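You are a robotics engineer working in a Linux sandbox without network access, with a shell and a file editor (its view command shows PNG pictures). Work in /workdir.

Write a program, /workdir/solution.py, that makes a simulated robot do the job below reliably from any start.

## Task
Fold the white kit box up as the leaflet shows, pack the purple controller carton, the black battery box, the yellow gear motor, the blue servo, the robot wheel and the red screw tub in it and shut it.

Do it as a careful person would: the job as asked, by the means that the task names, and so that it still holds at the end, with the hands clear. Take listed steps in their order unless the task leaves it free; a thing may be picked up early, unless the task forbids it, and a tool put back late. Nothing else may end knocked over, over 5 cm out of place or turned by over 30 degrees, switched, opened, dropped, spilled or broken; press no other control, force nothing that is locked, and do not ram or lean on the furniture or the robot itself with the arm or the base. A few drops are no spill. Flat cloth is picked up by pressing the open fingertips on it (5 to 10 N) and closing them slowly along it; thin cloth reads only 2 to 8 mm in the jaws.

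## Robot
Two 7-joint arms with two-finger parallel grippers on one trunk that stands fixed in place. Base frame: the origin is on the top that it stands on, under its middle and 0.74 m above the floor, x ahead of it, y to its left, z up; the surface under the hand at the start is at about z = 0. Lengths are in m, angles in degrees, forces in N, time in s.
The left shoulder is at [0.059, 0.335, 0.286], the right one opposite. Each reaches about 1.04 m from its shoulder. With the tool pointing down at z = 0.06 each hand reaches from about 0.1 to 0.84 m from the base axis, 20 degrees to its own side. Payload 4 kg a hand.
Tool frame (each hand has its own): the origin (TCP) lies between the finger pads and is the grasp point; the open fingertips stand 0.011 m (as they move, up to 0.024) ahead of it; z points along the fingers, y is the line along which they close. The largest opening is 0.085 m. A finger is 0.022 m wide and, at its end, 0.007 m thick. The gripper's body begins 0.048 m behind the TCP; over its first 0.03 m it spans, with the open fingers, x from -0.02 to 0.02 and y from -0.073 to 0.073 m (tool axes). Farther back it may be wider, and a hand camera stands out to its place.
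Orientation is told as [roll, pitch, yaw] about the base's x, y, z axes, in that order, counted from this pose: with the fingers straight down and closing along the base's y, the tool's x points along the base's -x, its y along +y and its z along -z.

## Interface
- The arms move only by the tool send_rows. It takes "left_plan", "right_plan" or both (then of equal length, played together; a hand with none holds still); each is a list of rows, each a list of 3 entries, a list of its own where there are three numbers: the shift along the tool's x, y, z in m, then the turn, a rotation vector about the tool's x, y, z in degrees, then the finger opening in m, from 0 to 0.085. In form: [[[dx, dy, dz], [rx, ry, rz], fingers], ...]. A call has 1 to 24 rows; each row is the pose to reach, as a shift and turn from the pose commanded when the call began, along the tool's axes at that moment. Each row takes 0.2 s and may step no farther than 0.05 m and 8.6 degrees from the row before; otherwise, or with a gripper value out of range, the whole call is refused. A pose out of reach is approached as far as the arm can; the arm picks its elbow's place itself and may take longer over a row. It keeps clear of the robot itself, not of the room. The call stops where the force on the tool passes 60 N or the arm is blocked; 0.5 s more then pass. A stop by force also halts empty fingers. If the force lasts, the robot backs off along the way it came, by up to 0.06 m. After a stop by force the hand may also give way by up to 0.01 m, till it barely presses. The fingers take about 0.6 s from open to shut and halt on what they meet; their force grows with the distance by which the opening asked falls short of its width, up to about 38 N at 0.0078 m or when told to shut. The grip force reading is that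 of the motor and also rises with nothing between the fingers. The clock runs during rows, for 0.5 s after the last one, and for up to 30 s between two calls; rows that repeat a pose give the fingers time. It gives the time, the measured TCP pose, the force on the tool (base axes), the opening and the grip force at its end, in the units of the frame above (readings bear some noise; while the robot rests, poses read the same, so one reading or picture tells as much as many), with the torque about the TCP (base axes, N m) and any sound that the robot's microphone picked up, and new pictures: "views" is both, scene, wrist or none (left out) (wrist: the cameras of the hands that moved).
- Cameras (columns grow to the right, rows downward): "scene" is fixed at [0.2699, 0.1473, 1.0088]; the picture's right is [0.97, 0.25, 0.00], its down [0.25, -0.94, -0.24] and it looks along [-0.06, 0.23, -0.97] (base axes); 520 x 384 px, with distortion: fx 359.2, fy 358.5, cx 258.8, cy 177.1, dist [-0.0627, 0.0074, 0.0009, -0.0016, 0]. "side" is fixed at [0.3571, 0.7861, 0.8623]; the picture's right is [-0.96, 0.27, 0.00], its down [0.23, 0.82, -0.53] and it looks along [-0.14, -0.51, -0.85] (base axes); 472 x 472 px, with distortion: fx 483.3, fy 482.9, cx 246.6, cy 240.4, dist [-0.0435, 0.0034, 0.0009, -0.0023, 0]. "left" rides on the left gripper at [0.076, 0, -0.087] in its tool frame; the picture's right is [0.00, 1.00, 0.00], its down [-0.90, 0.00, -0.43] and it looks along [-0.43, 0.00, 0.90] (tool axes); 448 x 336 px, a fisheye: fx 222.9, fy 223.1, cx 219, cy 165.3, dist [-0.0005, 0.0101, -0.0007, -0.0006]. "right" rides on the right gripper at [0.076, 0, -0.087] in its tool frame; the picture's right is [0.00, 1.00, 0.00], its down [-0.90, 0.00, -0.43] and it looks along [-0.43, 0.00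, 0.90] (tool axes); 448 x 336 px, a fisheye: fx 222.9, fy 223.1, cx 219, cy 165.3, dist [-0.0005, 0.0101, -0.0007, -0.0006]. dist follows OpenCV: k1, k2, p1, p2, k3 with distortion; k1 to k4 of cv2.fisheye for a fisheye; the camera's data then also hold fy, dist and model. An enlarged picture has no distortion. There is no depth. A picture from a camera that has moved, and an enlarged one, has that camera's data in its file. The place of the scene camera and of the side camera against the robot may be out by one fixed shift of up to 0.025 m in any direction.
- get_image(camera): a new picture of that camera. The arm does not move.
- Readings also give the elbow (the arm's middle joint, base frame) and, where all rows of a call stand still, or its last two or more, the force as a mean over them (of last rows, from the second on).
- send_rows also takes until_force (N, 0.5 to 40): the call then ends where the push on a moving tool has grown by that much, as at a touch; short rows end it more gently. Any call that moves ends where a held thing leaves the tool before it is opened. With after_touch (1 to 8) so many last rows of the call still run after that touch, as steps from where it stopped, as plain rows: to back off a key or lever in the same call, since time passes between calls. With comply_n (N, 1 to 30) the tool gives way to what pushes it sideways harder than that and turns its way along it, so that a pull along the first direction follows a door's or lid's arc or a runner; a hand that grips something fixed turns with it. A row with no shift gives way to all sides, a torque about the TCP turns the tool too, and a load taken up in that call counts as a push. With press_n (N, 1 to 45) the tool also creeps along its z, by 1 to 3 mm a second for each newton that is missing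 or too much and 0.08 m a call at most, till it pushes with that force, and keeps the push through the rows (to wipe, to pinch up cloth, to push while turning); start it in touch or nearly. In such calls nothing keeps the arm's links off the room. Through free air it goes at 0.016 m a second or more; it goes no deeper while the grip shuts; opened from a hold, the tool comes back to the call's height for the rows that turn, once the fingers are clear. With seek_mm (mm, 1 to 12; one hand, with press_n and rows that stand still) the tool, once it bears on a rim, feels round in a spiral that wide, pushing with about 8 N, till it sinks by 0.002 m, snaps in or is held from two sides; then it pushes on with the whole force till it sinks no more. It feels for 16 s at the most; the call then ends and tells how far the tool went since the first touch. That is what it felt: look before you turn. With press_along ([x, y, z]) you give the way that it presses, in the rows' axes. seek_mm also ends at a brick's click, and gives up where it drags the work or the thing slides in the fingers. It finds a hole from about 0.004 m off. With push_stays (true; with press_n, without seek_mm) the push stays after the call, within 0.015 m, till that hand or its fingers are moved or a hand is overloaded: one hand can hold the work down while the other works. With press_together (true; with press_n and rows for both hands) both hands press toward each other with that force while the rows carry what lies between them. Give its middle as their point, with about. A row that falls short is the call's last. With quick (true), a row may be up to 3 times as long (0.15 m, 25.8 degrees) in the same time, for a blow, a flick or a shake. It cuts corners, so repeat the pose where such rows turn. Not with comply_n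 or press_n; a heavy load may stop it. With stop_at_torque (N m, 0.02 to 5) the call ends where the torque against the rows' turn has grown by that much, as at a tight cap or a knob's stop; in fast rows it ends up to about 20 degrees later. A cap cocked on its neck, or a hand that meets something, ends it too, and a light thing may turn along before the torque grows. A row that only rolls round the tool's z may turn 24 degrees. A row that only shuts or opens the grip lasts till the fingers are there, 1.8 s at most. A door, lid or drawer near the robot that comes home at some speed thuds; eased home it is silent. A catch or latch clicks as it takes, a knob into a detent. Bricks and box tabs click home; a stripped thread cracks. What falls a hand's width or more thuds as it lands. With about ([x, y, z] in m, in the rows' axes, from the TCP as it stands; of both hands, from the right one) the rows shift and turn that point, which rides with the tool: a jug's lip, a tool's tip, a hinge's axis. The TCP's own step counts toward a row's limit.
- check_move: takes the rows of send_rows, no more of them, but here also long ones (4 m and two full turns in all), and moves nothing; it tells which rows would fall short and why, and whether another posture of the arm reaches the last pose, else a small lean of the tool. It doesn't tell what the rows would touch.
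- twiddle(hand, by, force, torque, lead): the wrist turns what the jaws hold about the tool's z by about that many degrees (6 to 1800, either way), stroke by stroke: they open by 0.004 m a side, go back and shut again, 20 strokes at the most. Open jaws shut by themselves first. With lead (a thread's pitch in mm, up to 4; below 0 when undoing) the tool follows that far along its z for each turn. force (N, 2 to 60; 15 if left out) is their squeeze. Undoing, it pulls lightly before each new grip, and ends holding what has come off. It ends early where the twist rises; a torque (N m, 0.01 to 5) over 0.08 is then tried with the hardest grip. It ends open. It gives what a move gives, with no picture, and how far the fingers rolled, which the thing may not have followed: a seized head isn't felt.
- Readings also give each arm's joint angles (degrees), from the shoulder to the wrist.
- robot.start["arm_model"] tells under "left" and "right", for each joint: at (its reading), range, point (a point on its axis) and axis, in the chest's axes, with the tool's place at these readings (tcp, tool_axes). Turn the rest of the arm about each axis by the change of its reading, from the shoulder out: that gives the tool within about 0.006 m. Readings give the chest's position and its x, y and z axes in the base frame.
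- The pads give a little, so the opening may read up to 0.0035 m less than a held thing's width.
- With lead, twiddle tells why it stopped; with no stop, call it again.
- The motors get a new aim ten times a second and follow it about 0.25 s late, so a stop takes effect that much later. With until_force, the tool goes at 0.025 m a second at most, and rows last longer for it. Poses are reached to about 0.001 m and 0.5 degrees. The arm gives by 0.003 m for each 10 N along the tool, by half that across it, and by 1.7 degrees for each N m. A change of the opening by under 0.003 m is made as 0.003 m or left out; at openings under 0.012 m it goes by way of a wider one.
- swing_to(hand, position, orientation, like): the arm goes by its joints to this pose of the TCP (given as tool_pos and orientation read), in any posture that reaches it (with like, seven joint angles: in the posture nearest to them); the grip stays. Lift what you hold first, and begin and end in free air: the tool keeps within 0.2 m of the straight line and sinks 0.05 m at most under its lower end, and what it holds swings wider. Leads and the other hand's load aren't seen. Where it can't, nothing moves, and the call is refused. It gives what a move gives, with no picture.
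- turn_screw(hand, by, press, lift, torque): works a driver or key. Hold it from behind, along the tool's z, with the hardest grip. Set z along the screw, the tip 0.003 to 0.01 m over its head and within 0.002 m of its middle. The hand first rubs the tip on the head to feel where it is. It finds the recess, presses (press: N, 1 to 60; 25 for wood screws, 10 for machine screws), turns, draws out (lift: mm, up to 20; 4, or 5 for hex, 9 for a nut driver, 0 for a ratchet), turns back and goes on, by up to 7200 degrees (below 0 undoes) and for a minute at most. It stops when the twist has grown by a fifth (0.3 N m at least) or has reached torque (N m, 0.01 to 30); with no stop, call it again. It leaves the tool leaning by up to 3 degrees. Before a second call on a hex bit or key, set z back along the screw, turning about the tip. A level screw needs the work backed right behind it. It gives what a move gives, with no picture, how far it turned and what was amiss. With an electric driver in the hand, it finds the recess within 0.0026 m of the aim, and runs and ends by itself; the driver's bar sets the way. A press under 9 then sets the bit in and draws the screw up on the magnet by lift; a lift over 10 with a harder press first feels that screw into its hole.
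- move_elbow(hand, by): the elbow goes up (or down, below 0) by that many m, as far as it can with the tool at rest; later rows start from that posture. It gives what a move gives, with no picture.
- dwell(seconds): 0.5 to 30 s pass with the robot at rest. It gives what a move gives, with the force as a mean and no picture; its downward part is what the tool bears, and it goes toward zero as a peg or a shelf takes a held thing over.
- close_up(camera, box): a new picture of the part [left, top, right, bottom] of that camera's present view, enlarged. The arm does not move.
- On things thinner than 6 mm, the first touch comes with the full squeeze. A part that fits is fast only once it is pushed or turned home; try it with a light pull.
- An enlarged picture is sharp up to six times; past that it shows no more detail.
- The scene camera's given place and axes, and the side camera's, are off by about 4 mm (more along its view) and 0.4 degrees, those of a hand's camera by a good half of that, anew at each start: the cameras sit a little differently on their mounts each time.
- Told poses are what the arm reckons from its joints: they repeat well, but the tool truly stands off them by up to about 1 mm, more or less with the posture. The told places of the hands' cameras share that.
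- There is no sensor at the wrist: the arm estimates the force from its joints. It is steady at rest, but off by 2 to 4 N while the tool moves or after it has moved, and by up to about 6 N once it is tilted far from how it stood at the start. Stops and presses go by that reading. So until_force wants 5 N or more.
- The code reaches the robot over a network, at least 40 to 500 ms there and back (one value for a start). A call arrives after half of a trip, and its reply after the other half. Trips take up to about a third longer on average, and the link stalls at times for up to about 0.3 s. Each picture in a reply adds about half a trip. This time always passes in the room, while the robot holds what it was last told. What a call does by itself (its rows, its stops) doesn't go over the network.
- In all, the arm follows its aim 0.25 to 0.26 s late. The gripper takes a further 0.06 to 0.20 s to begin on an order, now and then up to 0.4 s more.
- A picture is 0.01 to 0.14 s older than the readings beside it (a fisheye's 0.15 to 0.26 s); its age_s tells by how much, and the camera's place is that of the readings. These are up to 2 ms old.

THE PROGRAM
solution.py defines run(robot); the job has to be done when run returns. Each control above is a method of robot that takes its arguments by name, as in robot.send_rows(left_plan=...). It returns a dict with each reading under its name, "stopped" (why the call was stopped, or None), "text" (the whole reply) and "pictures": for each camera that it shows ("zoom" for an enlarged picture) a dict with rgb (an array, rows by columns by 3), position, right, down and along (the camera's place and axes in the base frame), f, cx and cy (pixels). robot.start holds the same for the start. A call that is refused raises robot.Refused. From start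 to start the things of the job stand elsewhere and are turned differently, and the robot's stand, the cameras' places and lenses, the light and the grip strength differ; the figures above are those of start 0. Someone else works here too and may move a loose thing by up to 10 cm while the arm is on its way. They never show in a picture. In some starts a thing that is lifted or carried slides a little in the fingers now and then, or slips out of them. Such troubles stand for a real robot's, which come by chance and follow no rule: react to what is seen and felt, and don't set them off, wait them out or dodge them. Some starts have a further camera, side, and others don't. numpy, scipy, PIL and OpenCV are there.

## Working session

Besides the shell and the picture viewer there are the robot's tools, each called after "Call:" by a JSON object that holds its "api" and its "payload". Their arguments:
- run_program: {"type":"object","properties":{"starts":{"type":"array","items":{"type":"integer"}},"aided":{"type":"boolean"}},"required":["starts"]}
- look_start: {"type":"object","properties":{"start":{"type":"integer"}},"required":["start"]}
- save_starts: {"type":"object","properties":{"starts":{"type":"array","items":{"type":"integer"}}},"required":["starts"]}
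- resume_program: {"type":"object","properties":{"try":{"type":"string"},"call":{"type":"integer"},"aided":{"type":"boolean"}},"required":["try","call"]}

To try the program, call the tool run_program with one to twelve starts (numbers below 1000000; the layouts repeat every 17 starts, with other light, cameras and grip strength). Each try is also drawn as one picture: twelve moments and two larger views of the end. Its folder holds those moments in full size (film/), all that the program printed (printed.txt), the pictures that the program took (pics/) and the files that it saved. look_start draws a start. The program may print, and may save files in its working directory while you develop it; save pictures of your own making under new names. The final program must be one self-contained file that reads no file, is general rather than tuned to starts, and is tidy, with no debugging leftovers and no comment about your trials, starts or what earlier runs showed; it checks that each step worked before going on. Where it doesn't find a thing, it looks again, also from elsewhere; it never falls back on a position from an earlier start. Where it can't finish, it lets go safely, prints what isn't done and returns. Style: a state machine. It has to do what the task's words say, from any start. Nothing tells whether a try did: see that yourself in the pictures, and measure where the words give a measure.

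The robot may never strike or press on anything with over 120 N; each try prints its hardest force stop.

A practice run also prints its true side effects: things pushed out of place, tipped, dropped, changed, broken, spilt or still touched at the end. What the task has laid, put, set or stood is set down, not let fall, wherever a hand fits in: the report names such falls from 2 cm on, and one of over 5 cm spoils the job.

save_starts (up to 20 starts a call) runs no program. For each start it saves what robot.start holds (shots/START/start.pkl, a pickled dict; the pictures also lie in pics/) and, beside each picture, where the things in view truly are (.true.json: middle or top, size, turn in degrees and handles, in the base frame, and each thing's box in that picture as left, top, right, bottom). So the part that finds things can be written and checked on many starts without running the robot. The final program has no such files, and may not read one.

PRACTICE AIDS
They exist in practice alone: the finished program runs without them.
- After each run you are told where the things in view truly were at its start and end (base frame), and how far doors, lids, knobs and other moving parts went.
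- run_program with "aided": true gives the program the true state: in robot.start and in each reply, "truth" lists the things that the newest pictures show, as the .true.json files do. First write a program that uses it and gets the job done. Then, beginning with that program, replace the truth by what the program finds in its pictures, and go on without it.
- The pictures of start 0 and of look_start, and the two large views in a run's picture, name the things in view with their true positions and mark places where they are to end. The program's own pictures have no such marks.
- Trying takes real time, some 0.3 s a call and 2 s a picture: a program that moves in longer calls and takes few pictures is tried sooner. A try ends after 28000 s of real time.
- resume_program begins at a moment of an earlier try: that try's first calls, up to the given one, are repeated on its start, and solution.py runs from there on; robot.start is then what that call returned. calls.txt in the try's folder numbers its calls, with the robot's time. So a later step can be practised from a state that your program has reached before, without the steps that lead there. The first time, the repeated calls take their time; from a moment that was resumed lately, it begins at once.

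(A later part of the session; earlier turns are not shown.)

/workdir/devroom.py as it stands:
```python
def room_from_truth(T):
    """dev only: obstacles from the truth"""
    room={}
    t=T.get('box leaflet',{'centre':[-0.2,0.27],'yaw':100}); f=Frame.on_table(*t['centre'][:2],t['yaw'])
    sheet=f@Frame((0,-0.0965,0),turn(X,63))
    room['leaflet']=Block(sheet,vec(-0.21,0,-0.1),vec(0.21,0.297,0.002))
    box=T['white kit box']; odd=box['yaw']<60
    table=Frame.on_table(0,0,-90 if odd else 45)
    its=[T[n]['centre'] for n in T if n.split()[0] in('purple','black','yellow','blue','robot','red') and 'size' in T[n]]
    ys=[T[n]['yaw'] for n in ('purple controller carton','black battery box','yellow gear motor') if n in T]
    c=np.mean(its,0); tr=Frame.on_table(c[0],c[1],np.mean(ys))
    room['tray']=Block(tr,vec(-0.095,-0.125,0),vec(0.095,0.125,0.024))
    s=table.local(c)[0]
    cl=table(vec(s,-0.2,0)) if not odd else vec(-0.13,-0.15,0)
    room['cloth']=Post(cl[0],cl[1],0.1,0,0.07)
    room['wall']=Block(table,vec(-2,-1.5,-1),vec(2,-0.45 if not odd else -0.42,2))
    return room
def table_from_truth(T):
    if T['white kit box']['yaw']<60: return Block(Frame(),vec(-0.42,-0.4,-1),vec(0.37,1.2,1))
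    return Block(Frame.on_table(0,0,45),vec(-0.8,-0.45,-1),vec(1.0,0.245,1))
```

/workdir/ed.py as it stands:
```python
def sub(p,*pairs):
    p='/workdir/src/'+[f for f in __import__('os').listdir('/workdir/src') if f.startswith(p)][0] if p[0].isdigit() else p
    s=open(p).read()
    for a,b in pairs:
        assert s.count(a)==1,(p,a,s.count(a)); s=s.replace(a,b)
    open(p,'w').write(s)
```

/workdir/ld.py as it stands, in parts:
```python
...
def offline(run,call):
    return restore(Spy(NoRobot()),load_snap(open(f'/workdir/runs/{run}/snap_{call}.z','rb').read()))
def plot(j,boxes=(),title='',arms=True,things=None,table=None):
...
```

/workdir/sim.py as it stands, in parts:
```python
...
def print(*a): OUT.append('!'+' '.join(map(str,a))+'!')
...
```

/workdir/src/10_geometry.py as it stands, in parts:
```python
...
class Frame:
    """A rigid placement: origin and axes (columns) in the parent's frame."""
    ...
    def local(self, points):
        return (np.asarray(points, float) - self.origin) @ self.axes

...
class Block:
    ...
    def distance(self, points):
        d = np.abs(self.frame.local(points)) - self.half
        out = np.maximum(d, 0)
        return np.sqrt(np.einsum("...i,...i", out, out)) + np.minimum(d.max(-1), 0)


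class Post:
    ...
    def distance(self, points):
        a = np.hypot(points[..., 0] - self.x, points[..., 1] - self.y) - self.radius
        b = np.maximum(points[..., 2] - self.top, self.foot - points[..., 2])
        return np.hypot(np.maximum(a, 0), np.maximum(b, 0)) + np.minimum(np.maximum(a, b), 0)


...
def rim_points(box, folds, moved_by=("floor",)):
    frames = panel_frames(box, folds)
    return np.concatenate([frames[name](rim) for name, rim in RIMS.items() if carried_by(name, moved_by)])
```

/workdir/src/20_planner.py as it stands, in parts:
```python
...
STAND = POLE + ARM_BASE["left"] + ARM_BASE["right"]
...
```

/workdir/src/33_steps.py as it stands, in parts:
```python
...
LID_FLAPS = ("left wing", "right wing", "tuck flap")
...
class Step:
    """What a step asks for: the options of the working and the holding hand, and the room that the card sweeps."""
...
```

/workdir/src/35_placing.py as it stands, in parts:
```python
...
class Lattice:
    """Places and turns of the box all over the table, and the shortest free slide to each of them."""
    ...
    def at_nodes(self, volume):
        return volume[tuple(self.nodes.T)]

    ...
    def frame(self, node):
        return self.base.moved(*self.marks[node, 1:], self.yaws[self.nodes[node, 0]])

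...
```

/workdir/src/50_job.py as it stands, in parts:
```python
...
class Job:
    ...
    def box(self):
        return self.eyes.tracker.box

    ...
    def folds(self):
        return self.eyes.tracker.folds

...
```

```bash
cd /workdir && cat src/39_room.py dev.py ld.py mk.sh RR.sh F.sh pic.py
```

```text
# ---------------------------------------------------------------- the room

LEAFLET_SLOPE = Frame((0, -0.0965, 0), turn(X, 63))
LEAFLET = Shape([("card", LEAFLET_SLOPE(slab(-0.21, 0.21, y, y + 0.0495))) for y in np.arange(6) * 0.0495]
                + [("card", slab(-0.21, 0.21, -0.0965, 0.0965, 0.002))])
TRAY = Shape([("grey", slab(-0.095, 0.095, -0.125, 0.125, 0.008))])
SERVO_OUTLINE = np.c_[[-16, 16, 20, 16, -8, -16, -20], [-17, -17, 4, 10, 14.5, 11, 4], np.zeros(7)] / 1000
MOTOR_BODY = [("yellow", slab(-0.0155, end, -0.011, 0.011, z)) for end, z in ((0.003, 0.003), (0.009, 0.013), (0.0155, 0.022))]
LETTERS = np.stack(np.meshgrid(np.linspace(-0.021, 0.021, 24), np.linspace(-0.008, 0.008, 10), [0.02]), -1)[:, :, 0]
LOOKS = {
    "purple controller carton": [Shape(prism("purple", slab(-0.027, 0.027, -0.017, 0.017), 0.018))],
    "black battery box": [Shape(prism(paint, slab(-0.026, 0.026, -0.014, 0.014), 0.017), LETTERS) for paint in BLACKS],
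    "yellow gear motor": [Shape(MOTOR_BODY + [("charcoal", slab(0.03, 0.036, -0.008, 0.008, 0.02))])],
    "blue servo": [Shape(prism("blue", SERVO_OUTLINE, 0.016) + [("card", slab(-0.013, 0.013, -0.014, 0.001, 0.019))])],
    "robot wheel": [Shape([("orange", disc(0.015, 0.021))])],
    "red screw tub": [Shape([("red", disc(0.0185, z)) for z in (0.018, 0.022)])],
}
MAP_STEP = 0.005
MAP_TICKS = np.arange(-1.3, 1.3, MAP_STEP)
MAP_GRID = np.stack(np.meshgrid(MAP_TICKS, MAP_TICKS, [0.0]), -1)[:, :, 0]


def table_map(views):
    """The cells of the map where some view shows the bare table."""
    bare = np.zeros(MAP_GRID.shape[:2], bool)
    for view in views:
        offsets = MAP_GRID - view.frame.origin
        steep = np.linalg.norm(offsets, axis=-1) < 3.6 * view.frame.origin[2]
        bare |= (view.sample(view.green, view.pixels(MAP_GRID)) > 0.5) & steep & (offsets @ view.frame.axes[:, 2] > 0)
    return ndimage.binary_opening(bare, np.ones((2, 2)))


def table_block(bare):
    """The table as the narrowest rectangle round its bare cells and the robot's feet."""
    regions = ndimage.label(ndimage.binary_dilation(ndimage.binary_opening(bare, np.ones((5, 5))), iterations=45))[0]
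    cells = MAP_GRID[bare & (regions == np.bincount(regions[bare & (regions > 0)]).argmax())][::3]
    frames = [Frame.on_table(0, 0, yaw) for yaw in np.arange(0, 180, 0.5)]
    frame = min(frames, key=lambda f: np.ptp(np.percentile(cells @ f.axes[:, 1], (0.3, 99.7))))
    feet = frame.local([(x, y, 0) for x, y in ARM_FOOT.values()])
    low, high = np.percentile(frame.local(cells), (0.2, 99.8), 0)
    return Block(frame, np.minimum(low, feet.min(0) - 0.1 * X) - Z, np.maximum(high, feet.max(0) + 0.1 * X) + Z)


class Heaps:
    """An obstacle: whatever lies on some cells of the map, taken to be of one height."""

    def __init__(self, cells, top):
        self.top = top
        self.field = ((ndimage.distance_transform_edt(~cells) - ndimage.distance_transform_edt(cells)) * MAP_STEP
                      if cells.any() else np.ones(cells.shape))

    def distance(self, points):
        cells = np.clip((points[..., :2] - MAP_TICKS[0]) / MAP_STEP + 0.5, 0, len(MAP_TICKS) - 1).astype(int)
        a, b = self.field[cells[..., 1], cells[..., 0]], points[..., 2] - self.top
        return np.hypot(np.maximum(a, 0), np.maximum(b, 0)) + np.minimum(np.maximum(a, b), 0)


def map_cells(outlines):
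    cells = np.zeros(MAP_GRID.shape[:2], np.uint8)
    for outline in outlines:
        cv2.fillPoly(cells, [np.int32((outline[:, :2] - MAP_TICKS[0]) / MAP_STEP + 0.5)], 1)
    return cells > 0


def walls_round(table, leaflet, tray):
    """The table stands in a corner: one wall is behind the leaflet, the other at the end away from the tray."""
    back = np.sign(table.frame.axes[:, 1] @ leaflet.axes[:, 1])
    far = -np.sign(table.frame.local(tray.origin)[0] - table.frame.local(leaflet.origin)[0])
    return {"back of the room": Block(table.frame, vec(-3, back * table.half[1], -3), vec(3, back * 3, 3)),
            "end of the room": Block(table.frame, vec(far * table.half[0], -3, -3), vec(far * 3, 3, 3))}


class Eyes:
    """Takes pictures and keeps what they show: the table, what stands on it, and the box."""

    def __init__(self, robot, hands):
        self.robot, self.hands, self.tracker, self.gains = robot, hands, Tracker(), {}
        self.fixed = [camera for camera in robot.start["pictures"] if camera not in HANDS]
        self.table = self.tray = self.leaflet = self.votes = None
        self.items = {}

    def view(self, camera, picture):
        gains = table_gains(picture["rgb"])
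        gains = self.gains.get(camera, np.full(3, 1 / 210)) if gains is None else gains
        self.gains[camera] = (gains + self.gains.get(camera, gains)) / 2
        arms = [np.c_[self.hands.spheres(hand)[0], ARM_RADII] for hand in HANDS]
        view = View(camera, picture, self.gains[camera], np.concatenate([POLE_SPHERES, BASE_SPHERES, *arms]))
        self.tracker.aim(view)
        return view

    def look(self, *cameras):
        return [self.view(camera, self.robot.get_image(camera=camera)["pictures"][camera]) for camera in cameras]

    def judge(self, views, *things):
        """A judge that is unsure of what lies past the table or on these things (shape, frame)."""
        outlines = [outline for shape, frame in things for outline in shape.placed(frame)]
        return Judge(views, lambda view: view.off(self.table) | (bool(outlines) and view.mask(outlines) > 0))

    def box_judge(self, views):
        return self.judge(views, (TRAY, self.tray), (LEAFLET, self.leaflet))

    def hiding_panels(self, view, place):
        """The panels of the box whose planes part a place from the camera."""
        frames, ends = panel_frames(self.tracker.box, self.tracker.folds), np.array([view.frame.origin, place + 0.01 * Z])
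        return [(Shape([("card", rim)]), frames[name]) for name, rim in RIMS.items()
                if frames[name].local(ends)[:, 2].prod() < 0]

    def find_item(self, name, views, near, reach):
        """Look for a thing to pack in one view after the other, note where it is and tell whether it was seen."""
        for view in views:
            judge, rated = self.judge([view], *self.hiding_panels(view, near)), []
            for shape in LOOKS[name]:
                frames = [judge.fit(shape, place) for place in judge.patches(shape)
                          if np.linalg.norm(place.origin - near) < reach]
                rated += [(judge.coverage(shape, frame), frame) for frame in frames]
            coverage, frame = max(rated, key=lambda pair: pair[0], default=(0, None))
            if coverage > (0.5 if np.linalg.norm(near - view.frame.origin) < 0.35 else 0.6):
                self.items[name] = frame
                return True
        return False

    def find_all(self, views):
        """Find the table, the tray with its things, the leaflet and the blank."""
        self.table, blank = table_block(table_map(views)), box_shape({})
        middle, across, judge = self.table.frame.origin, self.table.frame.axes[:, 1], self.judge(views)
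        vivid = [place.origin for shape, *_ in LOOKS.values() if shape.paint in HUES for place in judge.patches(shape)]
        self.tray, pairs = judge.find(TRAY, *((np.median(vivid, 0), 0.15) if vivid else (middle, 0.8))), []

        def candidates(shape, *others):
            """A leaflet stands with its face to the table's middle."""
            frames = self.judge(views, (TRAY, self.tray), *others).candidates(shape, middle, 0.75, 6)
            return sorted(frames, key=lambda f: shape is LEAFLET and (f.origin - middle) @ across * (f.axes[:, 1] @ across) < 0)

        for first, second in ((blank, LEAFLET), (LEAFLET, blank)):
            for frame in candidates(first)[:2 if first is blank else 1]:
                other = candidates(second, (first, frame))[0]
                both = Shape([("card", outline) for outline in first.placed(frame) + second.placed(other)])
                pairs.append((judge.score(both, Frame()), *((frame, other) if first is blank else (other, frame))))
        _, box, self.leaflet = max(pairs, key=lambda pair: pair[0])
        self.tracker = Tracker()
        self.tracker.put_box(self.box_judge(views).climb(blank, box, 0.004), 0.01)
        self.tracker.update(self.box_judge(views))
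        for view in views:
            self.tracker.aim(view)

    def obstacles(self, views):
        """All that the arms and the card must keep off, from views in which the blank lies flat."""
        blank, bare = (box_shape({}), self.tracker.box), table_map(views)
        self.table = table_block(bare)
        self.leaflet = self.judge(views, (TRAY, self.tray), blank).climb(LEAFLET, self.leaflet, 0.008)
        self.tray = self.judge(views, (LEAFLET, self.leaflet), blank).climb(TRAY, self.tray, 0.004)
        things = [blank, (TRAY, self.tray), (LEAFLET, self.leaflet)]
        shown = np.any([view.sample(1 - (view.robot | unsure).astype(np.float32), view.pixels(MAP_GRID)) > 0.9
                        for view, unsure in zip(views, self.judge(views, *things).unsure)], 0)
        known = map_cells([outline for shape, frame in things for outline in shape.placed(frame)])
        known |= clearance(STAND, MAP_GRID[:, :, None]) < 0.01
        other = ~bare & ~ndimage.binary_dilation(known) & (self.table.distance(MAP_GRID) < -0.015)
        heaps = ndimage.binary_opening(other & shown, np.ones((4, 4))) | ndimage.binary_opening(other, np.ones((14, 14)))
        return {"leaflet": Block(self.leaflet @ LEAFLET_SLOPE, vec(-0.21, 0, -0.1), vec(0.21, 0.297, 0.002)),
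                "leaflet's foot": Block(self.leaflet, vec(-0.21, -0.0965, 0), vec(0.21, 0.0965, 0.004)),
                "tray": Block(self.tray, vec(-0.095, -0.125, 0), vec(0.095, 0.125, 0.024)),
                "heaps": Heaps(heaps, 0.08), **walls_round(self.table, self.leaflet, self.tray)}

    def expect(self, outcomes, head_start=1.0):
        """Take the last of a step's outcomes to be so, till the votes of the pictures overtake it."""
        self.votes = np.r_[np.zeros(len(outcomes) - 1), head_start]
        self.tracker.put_folds(outcomes[-1], 7)

    def follow_box(self, views, outcomes=None, reach=0.16):
        """Update the box from new views and, after a step, weigh its outcomes: gives "seen", "unseen" or "lost"."""
        tracker, judge = self.tracker, self.box_judge(views)
        tracker.loosen(0.0003, 0.4)
        shapes = [box_shape({**tracker.folds, **outcome}) for outcome in outcomes or [{}]]
        votes = self.votes if outcomes else np.zeros(1)

        def tried(frame):
            for step in (0.006, 0.002):
                shape = shapes[np.argmax(votes + [judge.score(shape, frame) for shape in shapes])]
                frame = judge.climb(shape, frame, step)
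            score, size = judge.tally(shape, frame)
            return score, size, frame, shape

        score, size, frame, shape = tried(tracker.box)
        if size > 600 and score < 0.9 * size:
            frames = judge.candidates(shape, frame.origin, reach, 8)
            others = map(tried, [frame for frame in frames if abs(wrap(frame.yaw - tracker.box.yaw)) < 100][:2])
            score, size, frame, shape = max([(score + 0.02 * size, size, frame, shape), *others], key=lambda t: t[0])
        if size < 600 or score < 0.85 * size:
            return "unseen" if size < 600 else "lost"
        moved = np.linalg.norm(frame(FLOOR_CORNERS) - tracker.box(FLOOR_CORNERS), axis=1).max()
        if moved > 0.004 and score - judge.score(shape, tracker.box) > 0.015 * size:
            tracker.put_box(frame, 0.004)
        if outcomes:
            self.votes = votes + [judge.score(shape, frame) for shape in shapes]
            if votes.argmax() != self.votes.argmax():
                tracker.put_folds(outcomes[self.votes.argmax()], 7)
        return "seen" if tracker.update(judge) > 25 else "unseen"




# ======== dev only
import time as _time, traceback as _tb, pickle as _pk, io as _io, zlib as _zl, base64 as _b64
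def print(*a):
    open('log.txt','a').write(' '.join(str(x) for x in a)+'\n')
log=print
np.set_printoptions(precision=4,suppress=True,linewidth=200); cv2.setNumThreads(1)
ALIAS={'left lid wing':'left wing','right lid wing':'right wing','lid flap':'tuck flap'}
ab=lambda k:''.join(w[0] for w in k.split())+k[-1]*(k=='lid')
SNAP=None
class _P(_pk.Pickler):
    def persistent_id(s,o): return o.__name__ if isinstance(o,type) and globals().get(o.__name__) is o else None
class _U(_pk.Unpickler):
    def persistent_load(s,n): return globals()[n]
def snap_of(j):
    e=j.eyes; rd={k:v for k,v in j.hands.reading.items() if k not in('pictures','text','truth')}
    d=dict(n=j.robot.n,failures=dict(j.placer.failures),reading=rd,aim=j.hands.aim,things=j.planner.things,T=j.robot.T,
           eyes={k:v for k,v in vars(e).items() if k not in('robot','hands') and not callable(v) or isinstance(v,Frame)},
           job={k:v for k,v in vars(j).items() if k not in('robot','planner','hands','eyes','placer','plan') and not callable(v)})
    b=_io.BytesIO(); _P(b).dump(d); return _zl.compress(b.getvalue())
def load_snap(raw): return _U(_io.BytesIO(_zl.decompress(raw))).load()
def restore(spy,d):
    spy.start={**d['reading'],**spy.start,'pictures':dict.fromkeys(d['eyes']['fixed'])}; spy.n=d['n']; spy.T={**d['T'],**spy.T}
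    j=Job(spy); vars(j.eyes).update(d['eyes']); vars(j).update(d['job']); j.hands.aim=d['aim']; j.planner.things=d['things']
    j.placer.table,j.placer.tray=j.eyes.table,j.eyes.tray; j.placer.failures.update(d.get('failures',{}))
    if not hasattr(j.eyes.tracker,'fast'):
        j.eyes.tracker.fast=set()
        if 'inner wall' not in j.todo: j.eyes.tracker.fasten(LOCKED)
    return j
class Spy:
    def __init__(s,r): s.r=r; s.start=dict(r.start); s.Refused=r.Refused; s.T={}; s.fresh={}; s.n=0; s.np=0; s.take(r.start)
    def take(s,rep):
        got={ALIAS.get(t['name'].replace('white kit box ',''),t['name'].replace('white kit box ','')):t for t in rep.get('truth') or []}; s.T.update(got); s.fresh.update(got)
    def __getattr__(s,k):
        f=getattr(s.r,k)
        def g(**kw):
            try: rep=f(**kw)
            except s.Refused as e: log('   refused',k,str(e)[:150],kw if k=='swing_to' else ''); raise
            s.n+=1
            if k in('send_rows','swing_to'):
                with open('moves.pkl','ab') as fh: _pk.dump((s.n,k,kw,{q:v for q,v in rep.items() if q not in('pictures','truth','text')}),fh)
            if k=='get_image': s.np+=1; s.take(rep)
            else: s.fresh={}
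            if rep.get('stopped'): log('   stopped',k,rep['stopped'][:200])
            for key in rep:
                if 'sound' in key or 'heard' in key: log('   sound',rep[key])
            return rep
        return g
def box_err(j):
    r=j.robot; t=r.fresh.get('white kit box'); tr=j.eyes.tracker; out='box %d,%d,%d d%.1f'%(*(tr.box.origin[:2]*1000),tr.box.yaw,tr.doubt()*1000)
    if t: out+=' err %.1f,%.1f,%.1f'%(*((tr.box.origin[:2]-t['centre'][:2])@tr.box.axes[:2,:2]*1000),wrap(tr.box.yaw-t['yaw']))+(' TILT %s'%t['tilt'] if t['tilt']>1 else '')
    return out
def fold_err(j,only=None):
    f=j.eyes.tracker.folds; T=j.robot.fresh
    return ' '.join('%s=%d/%s'%(ab(k),round(f[k]),round(T[k]['now']) if k in T else '?') for k in f if (only and k in only) or (k in T and abs(f[k]-T[k]['now'])>6))
def truth(j,*names,cams=('scene',)):
    for c in cams: j.robot.get_image(camera=c)
    T=j.robot.fresh; t=T.get('white kit box'); b=j.box
    return ' '.join('%s=%s'%(ab(k),round(T[k]['now']) if k in T else '?') for k in names)+(' box %.1f,%.1f,%.1f t%s'%(*(b.local(t['centre'])[:2]*1000),wrap(t['yaw']-b.yaw),t['tilt']) if t else '')
def params(c):
    if not c: return ''
    a=c.stroke.axes[0]; return '%s z%s x%s @%s'%(c.hand[0],a[:,2].round(1)[:2],a[:,0].round(1)[:2],(c.stroke.rows[-1 if c.stroke.rows[-1,5] else 2,:2]*1000).round().astype(int))
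def instrument(j):
    last=[-1]; before={}
    def wrap_state(n):
        f=getattr(j,n)
        def g(*a,**k):
            t0=_time.process_time(); step=j.step
            if n=='choose' and last[0]!=j.robot.n: last[0]=j.robot.n; open('snap_%d.z'%j.robot.n,'wb').write(snap_of(j))
            if n not in('choose',): log('%s %s t=%d call=%d'%(n.upper(),j.step,j.hands.reading['time'],j.robot.n),
                'm%d %s | %s'%(j.plan[0]*1000,params(j.plan[1]),params(j.plan[2])) if n=='fold' else '')
            if n=='check': before.clear(); before.update(j.robot.T)
            r=f(*a,**k); dt=_time.process_time()-t0
            if n=='check':
                T=j.robot.T; own=outcomes(step)[-1]; b,c=before.get('white kit box'),T.get('white kit box')
                side=' '.join('%s:%d>%d'%(ab(k),before[k]['now'],T[k]['now']) for k in PANELS if k in T and k in before and k not in own and abs(T[k]['now']-before[k]['now'])>7)
                log('   ->','OK' if step not in j.todo else 'FAILED',fold_err(j,own),'pinch',j.pinched,'moved %d,%d'%(1000*np.hypot(*np.subtract(c['centre'],b['centre'])[:2]),wrap(c['yaw']-b['yaw'])) if b else '',side,
                    'votes',(j.eyes.votes-j.eyes.votes.max()).round().astype(int))
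            if dt>8: log('   cpu',n,round(dt))
            return r
        setattr(j,n,g)
    for n in 'survey choose slide fold lock shut check seek fetch unblock stow put_back count recover give_up'.split(): wrap_state(n)
    fb=j.eyes.follow_box
    def follow_box(views,*a,**k):
        r=fb(views,*a,**k); log('    ',''.join(v.camera[:2] for v in views),r,box_err(j),fold_err(j)); return r
    j.eyes.follow_box=follow_box
    fi=j.eyes.find_item
    def find_item(name,views,*a,**k):
        r=fi(name,views,*a,**k); t=j.robot.fresh.get(name); f=j.eyes.items.get(name)
        if t and 'motor' in name: t={**t,'centre':Frame.on_table(*t['centre'][:2],t['yaw'])(-0.009*X).round(3)}
        log('     item',name.split()[-1],views[0].camera,r,'err %.1f,%.1f,%d'%(*((f.origin[:2]-t['centre'][:2])*1000),wrap(f.yaw-t['yaw'],180)*(not KINDS[name].round)) if r and t else f.origin[:2] if r else t and t['centre'],'TILT %s'%t['tilt'] if t and t['tilt']>3 else ''); return r
    j.eyes.find_item=find_item
    mv=j.placer.move
    def move(*a):
        r=mv(*a); log('     move',r and (r[1].hand,r[1].stroke.note,len(r[0]),r[0][-1].origin[:2].round(3),round(r[0][-1].yaw))); return r
    j.placer.move=move
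    RES=[]; up=j.eyes.tracker.__class__.update
    def update(self,judge):
        r=up(self,judge); t=j.robot.fresh.get('white kit box')
        if t: RES.append((self.box.origin[:2],self.box.yaw,t['centre'],t['yaw'],len(j.todo))); _pk.dump(RES,open('res.pkl','wb'))
        return r
    j.eyes.tracker.__class__.update=update
class Enough(BaseException): pass
def run(robot):
    try:
        snaps=[load_snap(_b64.b64decode(x)) for x in ([SNAP] if isinstance(SNAP,str) else SNAP or [])]
        j=restore(Spy(robot),min(snaps,key=lambda d:np.abs(np.subtract(d['reading']['left_joint angles']+d['reading']['right_joint angles'],robot.start['left_joint angles']+robot.start['right_joint angles'])).sum() if 'left_joint angles' in robot.start else np.abs(np.subtract([d['reading'][h+'_tool_pos'] for h in HANDS],[robot.start['pictures'].get(h,{'position':d['reading'][h+'_tool_pos']})['position'] for h in HANDS])).sum())) if SNAP else Job(Spy(robot))
        instrument(j)
        if SNAP: j.survey=j.choose
        dev_hook(j); j.run()
        log('END t=%d'%j.hands.reading['time'])
    except Enough: log('ENOUGH')
    except Exception: log(_tb.format_exc())
def stop_before(j,*names):
    f=j.choose
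    def choose():
        if j.todo and set(j.stages()[0])&set(names): raise Enough
        return f()
    j.choose=choose
def dev_hook(j): pass
def trace(j,names,skips={},cams=None):
    f=j.hands.follow
    def follow(ways,**k):
        (h,way),*more=ways.items()
        if more or len(way)<6 or not j.unchecked: return f(ways,**k)
        skip=skips.get(j.unchecked,0)
        if skip: f({h:way[:skip]},**k)
        for i,p in list(enumerate(way))[skip:]:
            f({h:[p]},**k); q=j.hands.pose(h); tip=j.box.local(q.position+tip_ahead(q.width)*q.axes[:,2])
            log('  %2d tip %s w%.1f F%s'%(i,(tip*1000).round().astype(int),q.width*1000,(j.hands.push(h)@j.box.axes).round().astype(int)),truth(j,*names,cams=cams or (h,)))
        return True
    j.hands.follow=follow
import glob,sys,time
for f in sorted(glob.glob('/workdir/src/[12345]*.py'))+['/workdir/devroom.py']: exec(compile(open(f).read(),f,'exec'))
_print=print; exec(open('/workdir/dev.py').read()); print=log=_print
import lib,pickle
class NoRobot:
    start={}; Refused=KeyError
def offline(run,call):
    return restore(Spy(NoRobot()),load_snap(open(f'/workdir/runs/{run}/snap_{call}.z','rb').read()))
def plot(j,boxes=(),title='',arms=True,things=None,table=None):
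    g=MAP_GRID+Z*0.003; im=np.full(g.shape,255,np.uint8); im[(table or j.eyes.table).distance(g)<0]=(170,210,170)
    for n,o in list((things or j.planner.things).items())+[('s',s) for s in STAND]: im[o.distance(g)<0]={'heaps':(0,0,255),'tray':(90,90,90),'s':(0,0,0)}.get(n,(200,150,100))
    px=lambda p:np.int32((np.asarray(p)[...,:2]-MAP_TICKS[0])/MAP_STEP+.5)
    for k,(b,f) in enumerate(boxes or [(j.box,j.folds)]):
        fr=panel_frames(b,f)
        for n,p in PANELS.items(): cv2.polylines(im,[px(fr[n](p.outline))],True,[(120,0,120),(0,120,200),(0,140,0),(200,0,0)][k%4],1)
    if arms:
        for h in HANDS:
            s=j.hands.spheres(h)[0]; pts=px(np.array([j.planner.arms[h].shoulder,s[len(HAND_RADII)+5],s[16],s[0]])); cv2.polylines(im,[pts],False,(0,0,160),2)
    im=im[::-1][70:430,90:450].copy(); cv2.putText(im,title,(3,14),0,0.5,(0,0,0),1); return im
#!/bin/bash
cd /workdir; cat src/[1-5]*.py dev.py "$@" > solution.py; python3 -c "import ast;ast.parse(open('solution.py').read())"
#!/bin/bash
# ./RR.sh "55_34:222 55_42:206" [eN.py] : build solution.py that resumes from whichever of these snapshots fits
cd /workdir; L=$1; shift
cat src/[1-5]*.py dev.py "$@" > solution.py; echo "SNAP=[" >> solution.py
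for a in $L; do r=${a%%:*}; c=${a##*:}; d=runs/$(printf %03d $((10#${r%%_*})))_start${r##*_}; echo "'$(base64 -w0 $d/snap_$c.z)'," >> solution.py; echo $d $c; done
echo "]" >> solution.py
python3 -c "import ast;ast.parse(open('solution.py').read())"
#!/bin/bash
# short log: states, verdicts, troubles
n=${1:-$(ls runs | tail -1 | cut -c1-3)}
for d in runs/${n}_${2:-*}; do python3 - "$d" <<'P'
import sys,re
L=open(sys.argv[1]+'/log.txt').read().splitlines(); out=[]; ab=lambda k:''.join(w[0] for w in k.split())
for l in L:
    m=re.match(r'([A-Z_]+) (.*?) t=(\d+) call=(\d+)',l)
    if m:
        st,step,t,c=m.groups()
        if st in("CHECK","STOW","SHUT"): continue
        out.append({'FOLD':'','FETCH':'+'}.get(st,st.lower()+':')+(ab(step) if st in('FOLD','FETCH') else '')+'@'+c)
    elif l.startswith('   ->'):
        if 'FAILED' in l: out.append('\n  !!'+l.strip()[:170]+'\n')
    elif re.match(r'     [a-z]+ (seen|unseen) ',l):
        e=re.search(r'err (\S+?),(\S+?),',l)
        if e and max(abs(float(x)) for x in e.groups())>3.5 and len(out)>1 and ' seen' in l: out.append('\n  ?'+l.strip()[:150]+'\n')
    elif l.startswith('     item'):
        e=re.search(r'err (\S+?),(\S+?),(\S+)',l)
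        if 'False' in l or 'TILT' in l or e and (max(abs(float(x)) for x in e.groups()[:2])>4 or abs(float(e.group(3)))>9): out.append('\n  ?'+l.strip()[:150]+'\n')
    elif l.startswith('     move') and 'None' not in l or l.startswith('   cpu') or l.startswith('   refused swing'): pass
    else: out.append('\n  '+l.strip()[:(12 if l.startswith('END') else 200)]+'\n')
print('#',sys.argv[1],re.sub(r'\n\s*\n','\n',' '.join(out)).rstrip())
P
done
# pic.py out-cols run:call[:cam] ... : picture taken at a get_image call (or the next one after it)
import sys,glob,re,cv2,lib,os
def pics_of(run):
    calls=[l.split() for l in open(f'runs/{run}/calls.txt')]; ids=[int(c[0]) for c in calls if c[3]=='get_image']
    fs=sorted(f for f in glob.glob(f'runs/{run}/pics/*.png') if not os.path.basename(f).startswith('000'))
    return list(zip(ids,fs))
if __name__=='__main__':
    ims=[]
    for a in sys.argv[2:]:
        run,call,*cam=a.split(':'); run=os.path.basename(glob.glob(f'runs/{int(run.split("_")[0]):03d}_start{run.split("_")[1]}')[0])
        c,f=[(c,f) for c,f in pics_of(run) if c>=int(call) and (cam[0] in f if cam else 'left' in f or 'right' in f)][0]
        im=cv2.imread(f); sc=float(os.environ.get('SC',1)); im=cv2.resize(im,None,fx=sc,fy=sc,interpolation=cv2.INTER_AREA)
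        ims.append(cv2.putText(im,'%s:%d'%(run[9:],c),(4,16),0,0.55,(0,255,255),1))
    cv2.imwrite('v/a.png',lib.grid(ims,int(sys.argv[1])))
```

```bash
cd /workdir && ./F.sh 063 start77 | cut -c1-600; cat > q15.py <<'E'
from ld import *
j=offline('063_start77',373)
print(j.box.origin,j.box.yaw,{k:round(v) for k,v in j.folds.items()})
cv2.imwrite('v/a.png',cv2.resize(plot(j),None,fx=2,fy=2,interpolation=cv2.INTER_NEAREST))
rim = rim_points(Frame(), {name: angle for name, angle in j.folds.items() if abs(angle) > 8})
for nudge in (0,0.028):
    L=Lattice(j.box,j.planner.room,j.eyes.table,rim,True,nudge)
    print(nudge,len(L.nodes),L.at_nodes(L.room)[np.abs(L.marks).sum(1).argmin()], L.marks.min(0),L.marks.max(0))
st=Step('back wall',j.folds); sw=j.box(st.sweep)
print({n:round(float(o.distance(sw).min()),3) for n,o in j.planner.things.items()},[round(float(s.distance(sw[sw[:,2]>0.006]).min()),3) for s in STAND])
E
time python3 q15.py
```

```text
# runs/063_start77 survey:@0 slide:@33 slide:@49 
  ?risc seen box 171,208,143 d0.9 err 1.6,-4.8,0.5
 ls@65 slide:@85 rs@97 slide:@115 lfe@124 slide:@145 lbe@155 slide:@175 rfe@184 rbe@201 fw@218 slide:@234 iw@249 lock:@266 
  sound click, click
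 tf@280 slide:@302 lw@316 slide:@336 rw@353 slide:@373 
  move None
 slide:@373 
  move None
 slide:@373 
  move None
 slide:@373 
  move None
 slide:@373 
  move None
 slide:@373 
  move None
 slide:@373 
  move None
 slide:@373 
  move None
 give_up:@373 
  Not done: back wall, purple controller carton, black battery box, yellow gear motor, blue servo, robot wheel, red screw tub, lid
  END t=779
[0.183  0.1388 0.    ] 123.71707435736437 {'front wall': 92, 'wall top': 90, 'inner wall': 90, 'back wall': 1, 'lid': -1, 'tuck flap': 61, 'left side': 90, 'left front ear': 90, 'left back ear': 89, 'left wing': 93, 'right side': 87, 'right front ear': 90, 'right back ear': 88, 'right wing': 92}
0 1572 0.0074620721258236225 [-0.0873 -0.4625 -0.0375] [0.6981 0.0125 0.2125]
0.028 3085 0.015178541384377083 [-0.6981 -0.4625 -0.2   ] [0.6981 0.0125 0.2125]
{'leaflet': 0.006, "leaflet's foot": 0.008, 'tray': 0.197, 'heaps': 0.266, 'back of the room': 0.285, 'end of the room': 0.549} [-0.01, -0.013, -0.014, 0.075, 0.072, 0.194, 0.21]
real	0m3.817s
user	0m3.723s
sys	0m0.263s
```

View /workdir/v/a.png

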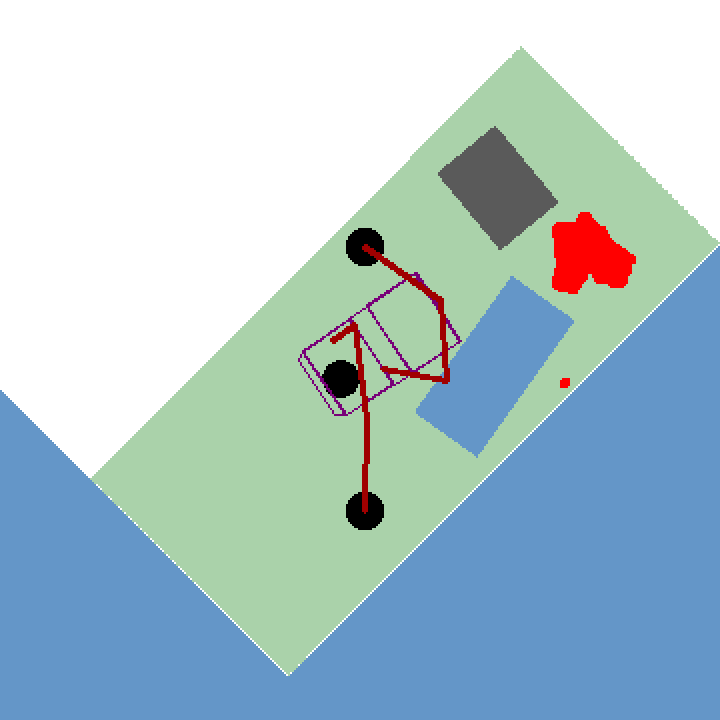

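```bash
cd /workdir && cat >> q15.py <<'E'
L=Lattice(j.box,j.planner.room,j.eyes.table,rim,True,0)
n=np.argmax(L.way*(L.way<1e9)); ch=[n]
while L.before[ch[-1]]>=0: ch.append(L.before[ch[-1]])
for c in ch[::-1][:14]:
    f=L.frame(c); print(f.origin[:2],round(f.yaw),f.local([0,0,0])[:2],L.at_nodes(L.room)[c])
print(rim[(rim[:,1]>0.26)].round(3))
E
python3 q15.py | tail -60
```

```text
[0.183  0.1388 0.    ] 123.71707435736437 {'front wall': 92, 'wall top': 90, 'inner wall': 90, 'back wall': 1, 'lid': -1, 'tuck flap': 61, 'left side': 90, 'left front ear': 90, 'left back ear': 89, 'left wing': 93, 'right side': 87, 'right front ear': 90, 'right back ear': 88, 'right wing': 92}
0 1572 0.0074620721258236225 [-0.0873 -0.4625 -0.0375] [0.6981 0.0125 0.2125]
0.028 3085 0.015178541384377083 [-0.6981 -0.4625 -0.2   ] [0.6981 0.0125 0.2125]
{'leaflet': 0.006, "leaflet's foot": 0.008, 'tray': 0.197, 'heaps': 0.266, 'back of the room': 0.285, 'end of the room': 0.549} [-0.01, -0.013, -0.014, 0.075, 0.072, 0.194, 0.21]
[0.183  0.1388] 124 [-0.0139  0.2292] 0.0074620721258236225
[0.1653 0.1388] 129 [-0.0049  0.2157] 0.023999477425083928
[0.1653 0.1388] 134 [0.0139 0.2153] 0.028110786540124263
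[0.1476 0.1388] 139 [0.0194 0.2017] 0.02941629102562214
[0.1299 0.1388] 144 [0.0226 0.1887] 0.024646851839649625
[0.1122 0.1388] 149 [0.0239 0.1769] 0.024646851839649625
[0.1034 0.1476] 154 [0.0274 0.1781] 0.02014857163256499
[0.0857 0.1476] 159 [0.0263 0.1686] 0.02243657333970607
[0.068  0.1476] 164 [0.0239 0.1608] 0.024085183394251267
[0.0504 0.1476] 169 [0.0205 0.1546] 0.02827029552172404
[0.0327 0.1476] 174 [0.0163 0.1503] 0.029932871320715065
[0.015  0.1476] 179 [0.0117 0.1479] 0.02648339690635053
[-0.0027  0.1476] -176 [0.0069 0.1475] 0.026612760836397256
[-0.0203  0.1476] -171 [0.0023 0.149 ] 0.02695406296594159
[[ 0.097  0.27   0.001]
 [ 0.078  0.27   0.001]
 [ 0.058  0.27   0.001]
 [ 0.039  0.27   0.001]
 [ 0.019  0.27   0.001]
 [ 0.     0.27   0.001]
 [-0.019  0.27   0.001]
 [-0.039  0.27   0.001]
 [-0.058  0.27   0.001]
 [-0.078  0.27   0.001]
 [-0.097  0.27   0.001]
 [ 0.093  0.27   0.001]
 [ 0.089  0.277  0.014]
 [ 0.085  0.284  0.027]
 [ 0.082  0.291  0.041]
 [ 0.063  0.291  0.041]
 [ 0.045  0.291  0.041]
 [ 0.027  0.291  0.041]
 [ 0.009  0.291  0.041]
 [-0.009  0.291  0.041]
 [-0.027  0.291  0.041]
 [-0.045  0.291  0.041]
 [-0.063  0.291  0.041]
 [-0.082  0.291  0.041]
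 [-0.085  0.284  0.027]
 [-0.089  0.277  0.014]
 [-0.093  0.27   0.001]
 [-0.075  0.27   0.001]
 [-0.056  0.27   0.001]
 [-0.037  0.27   0.001]
 [-0.019  0.27   0.001]
 [ 0.     0.27   0.001]
 [ 0.019  0.27   0.001]
 [ 0.037  0.27   0.001]
 [ 0.056  0.27   0.001]
 [ 0.075  0.27   0.001]
 [-0.096  0.26   0.016]
 [-0.097  0.266  0.001]
 [ 0.097  0.26   0.016]
 [ 0.097  0.266  0.001]]
```

```bash
cd /workdir && python3 - <<'E'
from ed import sub
sub('33',('''        self.sweep = np.concatenate([rim_points(Frame(), {**folds, **change}, moved_by=change) for change in changes])
''','''        sweep = [rim_points(Frame(), {**folds, **change}, moved_by=change) for change in changes]
        self.sweep = np.concatenate(sweep + [OVER_LID] * (name in LID_FLAPS))
'''),('''SIDES = ("left side"''','''# The flat lid passes under the robot's feet, and its flaps must not be folded up round one of them.
OVER_LID = np.array([(x, y, 0.01) for x in (-0.04, 0, 0.04) for y in (0.14, 0.18, 0.22)])

SIDES = ("left side"'''))
E
cat S.sh; (./S.sh 9 5 > /dev/null 2>&1 &) ; grep -n "FETCH" runs/063_start71/log.txt | head -3; awk '/^FETCH/{f=1} f' runs/063_start71/log.txt | cut -c1-170 | head -90
```

```text
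#!/bin/bash
# S.sh layouts... : sim in the background on both cores -> o1.txt
cd /workdir; : > o1.txt; printf '%s\n' "$@" | xargs -P2 -I{} sh -c 'timeout 900 python3 sim.py {} 2>&1 | tail -4 >> o1.txt'; sort -n o1.txt
95:FETCH purple controller carton t=599 call=266 
100:FETCH blue servo t=650 call=290 
105:FETCH blue servo t=670 call=301 
FETCH purple controller carton t=599 call=266 
     item carton left True err -1.0,0.2,0 
STOW purple controller carton t=615 call=274 
     lesc seen box 257,277,-19 d0.7 err -0.6,0.5,0.2 wt=90/96 iw=90/83
     item carton left True err -0.7,-0.7,-1 
FETCH blue servo t=650 call=290 
     item servo left True err -1.9,1.0,-1 
   stopped send_rows stopped in row 3 (left hand): the force on the tool changed by as much as was asked; the commanded pose now lies on the row's line, as far along as t
SEEK black battery box t=666 call=296 
     item servo left True err -0.6,1.2,-3 
FETCH blue servo t=670 call=301 
     item servo left True err -2.6,0.0,-2 
STOW blue servo t=685 call=309 
     lesc seen box 257,277,-19 d0.7 err -0.8,0.8,0.2 iw=90/83 lbe=88/94 rw=86/93
     item servo left True err -0.3,1.3,-2 
SLIDE black battery box t=704 call=319 
     move ('right', {'wall': 'front wall'}, 5, array([0.311, 0.312]), -30)
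     risc seen box 258,275,-20 d0.7 err -1.8,-1.5,-0.1 iw=90/83 lbe=88/94
     risc seen box 310,309,-29 d0.8 err -0.0,-2.1,0.3 lbe=88/94
   cpu slide 11
FETCH yellow gear motor t=742 call=333 
     item motor left True err 0.5,0.5,1 
STOW yellow gear motor t=759 call=341 
     lesc seen box 310,309,-29 d0.6 err -0.1,-2.1,0.2 lbe=88/94
     item motor left True err 0.0,-0.1,1 
FETCH red screw tub t=783 call=352 
     item tub left False [0.452, 0.695, 0.022] TILT 83
SEEK black battery box t=797 call=358 
     item tub left False [0.452, 0.695, 0.022] TILT 83
     item tub left False [0.452, 0.695, 0.022] TILT 83
     item tub right False [0.452, 0.695, 0.022] TILT 83
     item tub left False [0.452, 0.695, 0.022] TILT 83
     item tub left True err 2.2,-3.0,0 TILT 83
FETCH black battery box t=831 call=383 
     item box left True err -1.0,-0.7,0 
STOW black battery box t=848 call=391 
     lesc seen box 311,310,-29 d0.8 err -0.1,-0.5,0.2 lbe=88/94
     item box left True err 0.9,3.3,0 
FETCH red screw tub t=865 call=401 
     item tub left False [0.452, 0.695, 0.022] TILT 83
SEEK robot wheel t=876 call=405 
     item tub left False [0.452, 0.695, 0.022] TILT 83
     item tub left True err 2.5,-1.6,0 TILT 83
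FETCH red screw tub t=888 call=415 
     item tub left False [0.452, 0.695, 0.022] TILT 83
STOW red screw tub t=903 call=423 
     lesc seen box 311,310,-29 d0.9 err 0.0,-0.0,0.3 
     item tub left False [0.33, 0.348, 0.019] TILT 84
FETCH robot wheel t=922 call=434 
     item wheel left True err -0.1,-0.3,0 
STOW robot wheel t=940 call=443 
     lesc seen box 312,311,-29 d1.1 err -0.0,0.4,0.2 
     item wheel left True err 0.2,-0.1,0 
COUNT robot wheel t=957 call=453 
     lescsi seen box 308,315,-30 d0.7 err -0.4,2.4,-0.2 
     item carton left True err -0.4,1.7,0 
     item box left True err 0.8,3.4,2 
     item motor left True err 0.4,1.7,0 
     item servo left True err 0.9,2.0,0 
     item wheel left True err 0.7,-0.7,0 
     item tub left False [0.327, 0.35, 0.02] TILT 83
     lescsi seen box 308,315,-30 d0.6 err -0.4,2.2,-0.2 
     item tub left False [0.327, 0.35, 0.02] TILT 83
     lescsi seen box 308,315,-30 d0.6 err -0.5,2.3,-0.2 
     item tub left False [0.327, 0.35, 0.02] TILT 83
SEEK red screw tub t=977 call=468 
     item tub right True err 3.0,-2.7,0 TILT 83
COUNT red screw tub t=986 call=473 
     lescsi seen box 308,315,-30 d0.6 err -0.4,2.2,-0.3 
     item carton left True err -1.2,1.2,0 
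     item box left True err 0.5,2.1,0 
     item motor left True err -0.1,1.4,2 
     item servo left True err 0.9,1.7,2 
     item wheel left True err -0.6,-0.4,0 
     item tub left False [0.327, 0.35, 0.02] TILT 83
     riscsi seen box 308,314,-30 d0.6 err -0.3,2.1,-0.2 
     item tub right False [0.327, 0.35, 0.02] TILT 83
     riscsi seen box 308,314,-30 d0.6 err -0.1,2.1,-0.2 
     item tub right True err 1.9,-2.5,0 TILT 83
FOLD lid t=1013 call=489 m21 l z[ 0.  -0.3] x[1. 0.] @[  0 249] | r z[-0.2  0.5] x[ 0.  -0.8] @[  0 -72]
     lerisc seen box 308,314,-30 d0.6 err -0.1,1.9,-0.2 
     le seen box 308,314,-30 d1.0 err -0.0,1.6,-0.3 
SHUT lid t=1032 call=498 
CHECK lid t=1071 call=507 
     leriscsi seen box 307,311,-29 d0.7 err -0.6,1.9,0.2 
     lescsi seen box 307,312,-29 d0.6 err -0.6,2.1,0.2 
   -> OK bw=88/88 ld=90/92 tf=88/88 pinch None moved 3,0  votes [-65763 -45501 -27289 -23477 -20428 -12880  -3424      0]
The box is folded, packed and shut.
END t=1077
```

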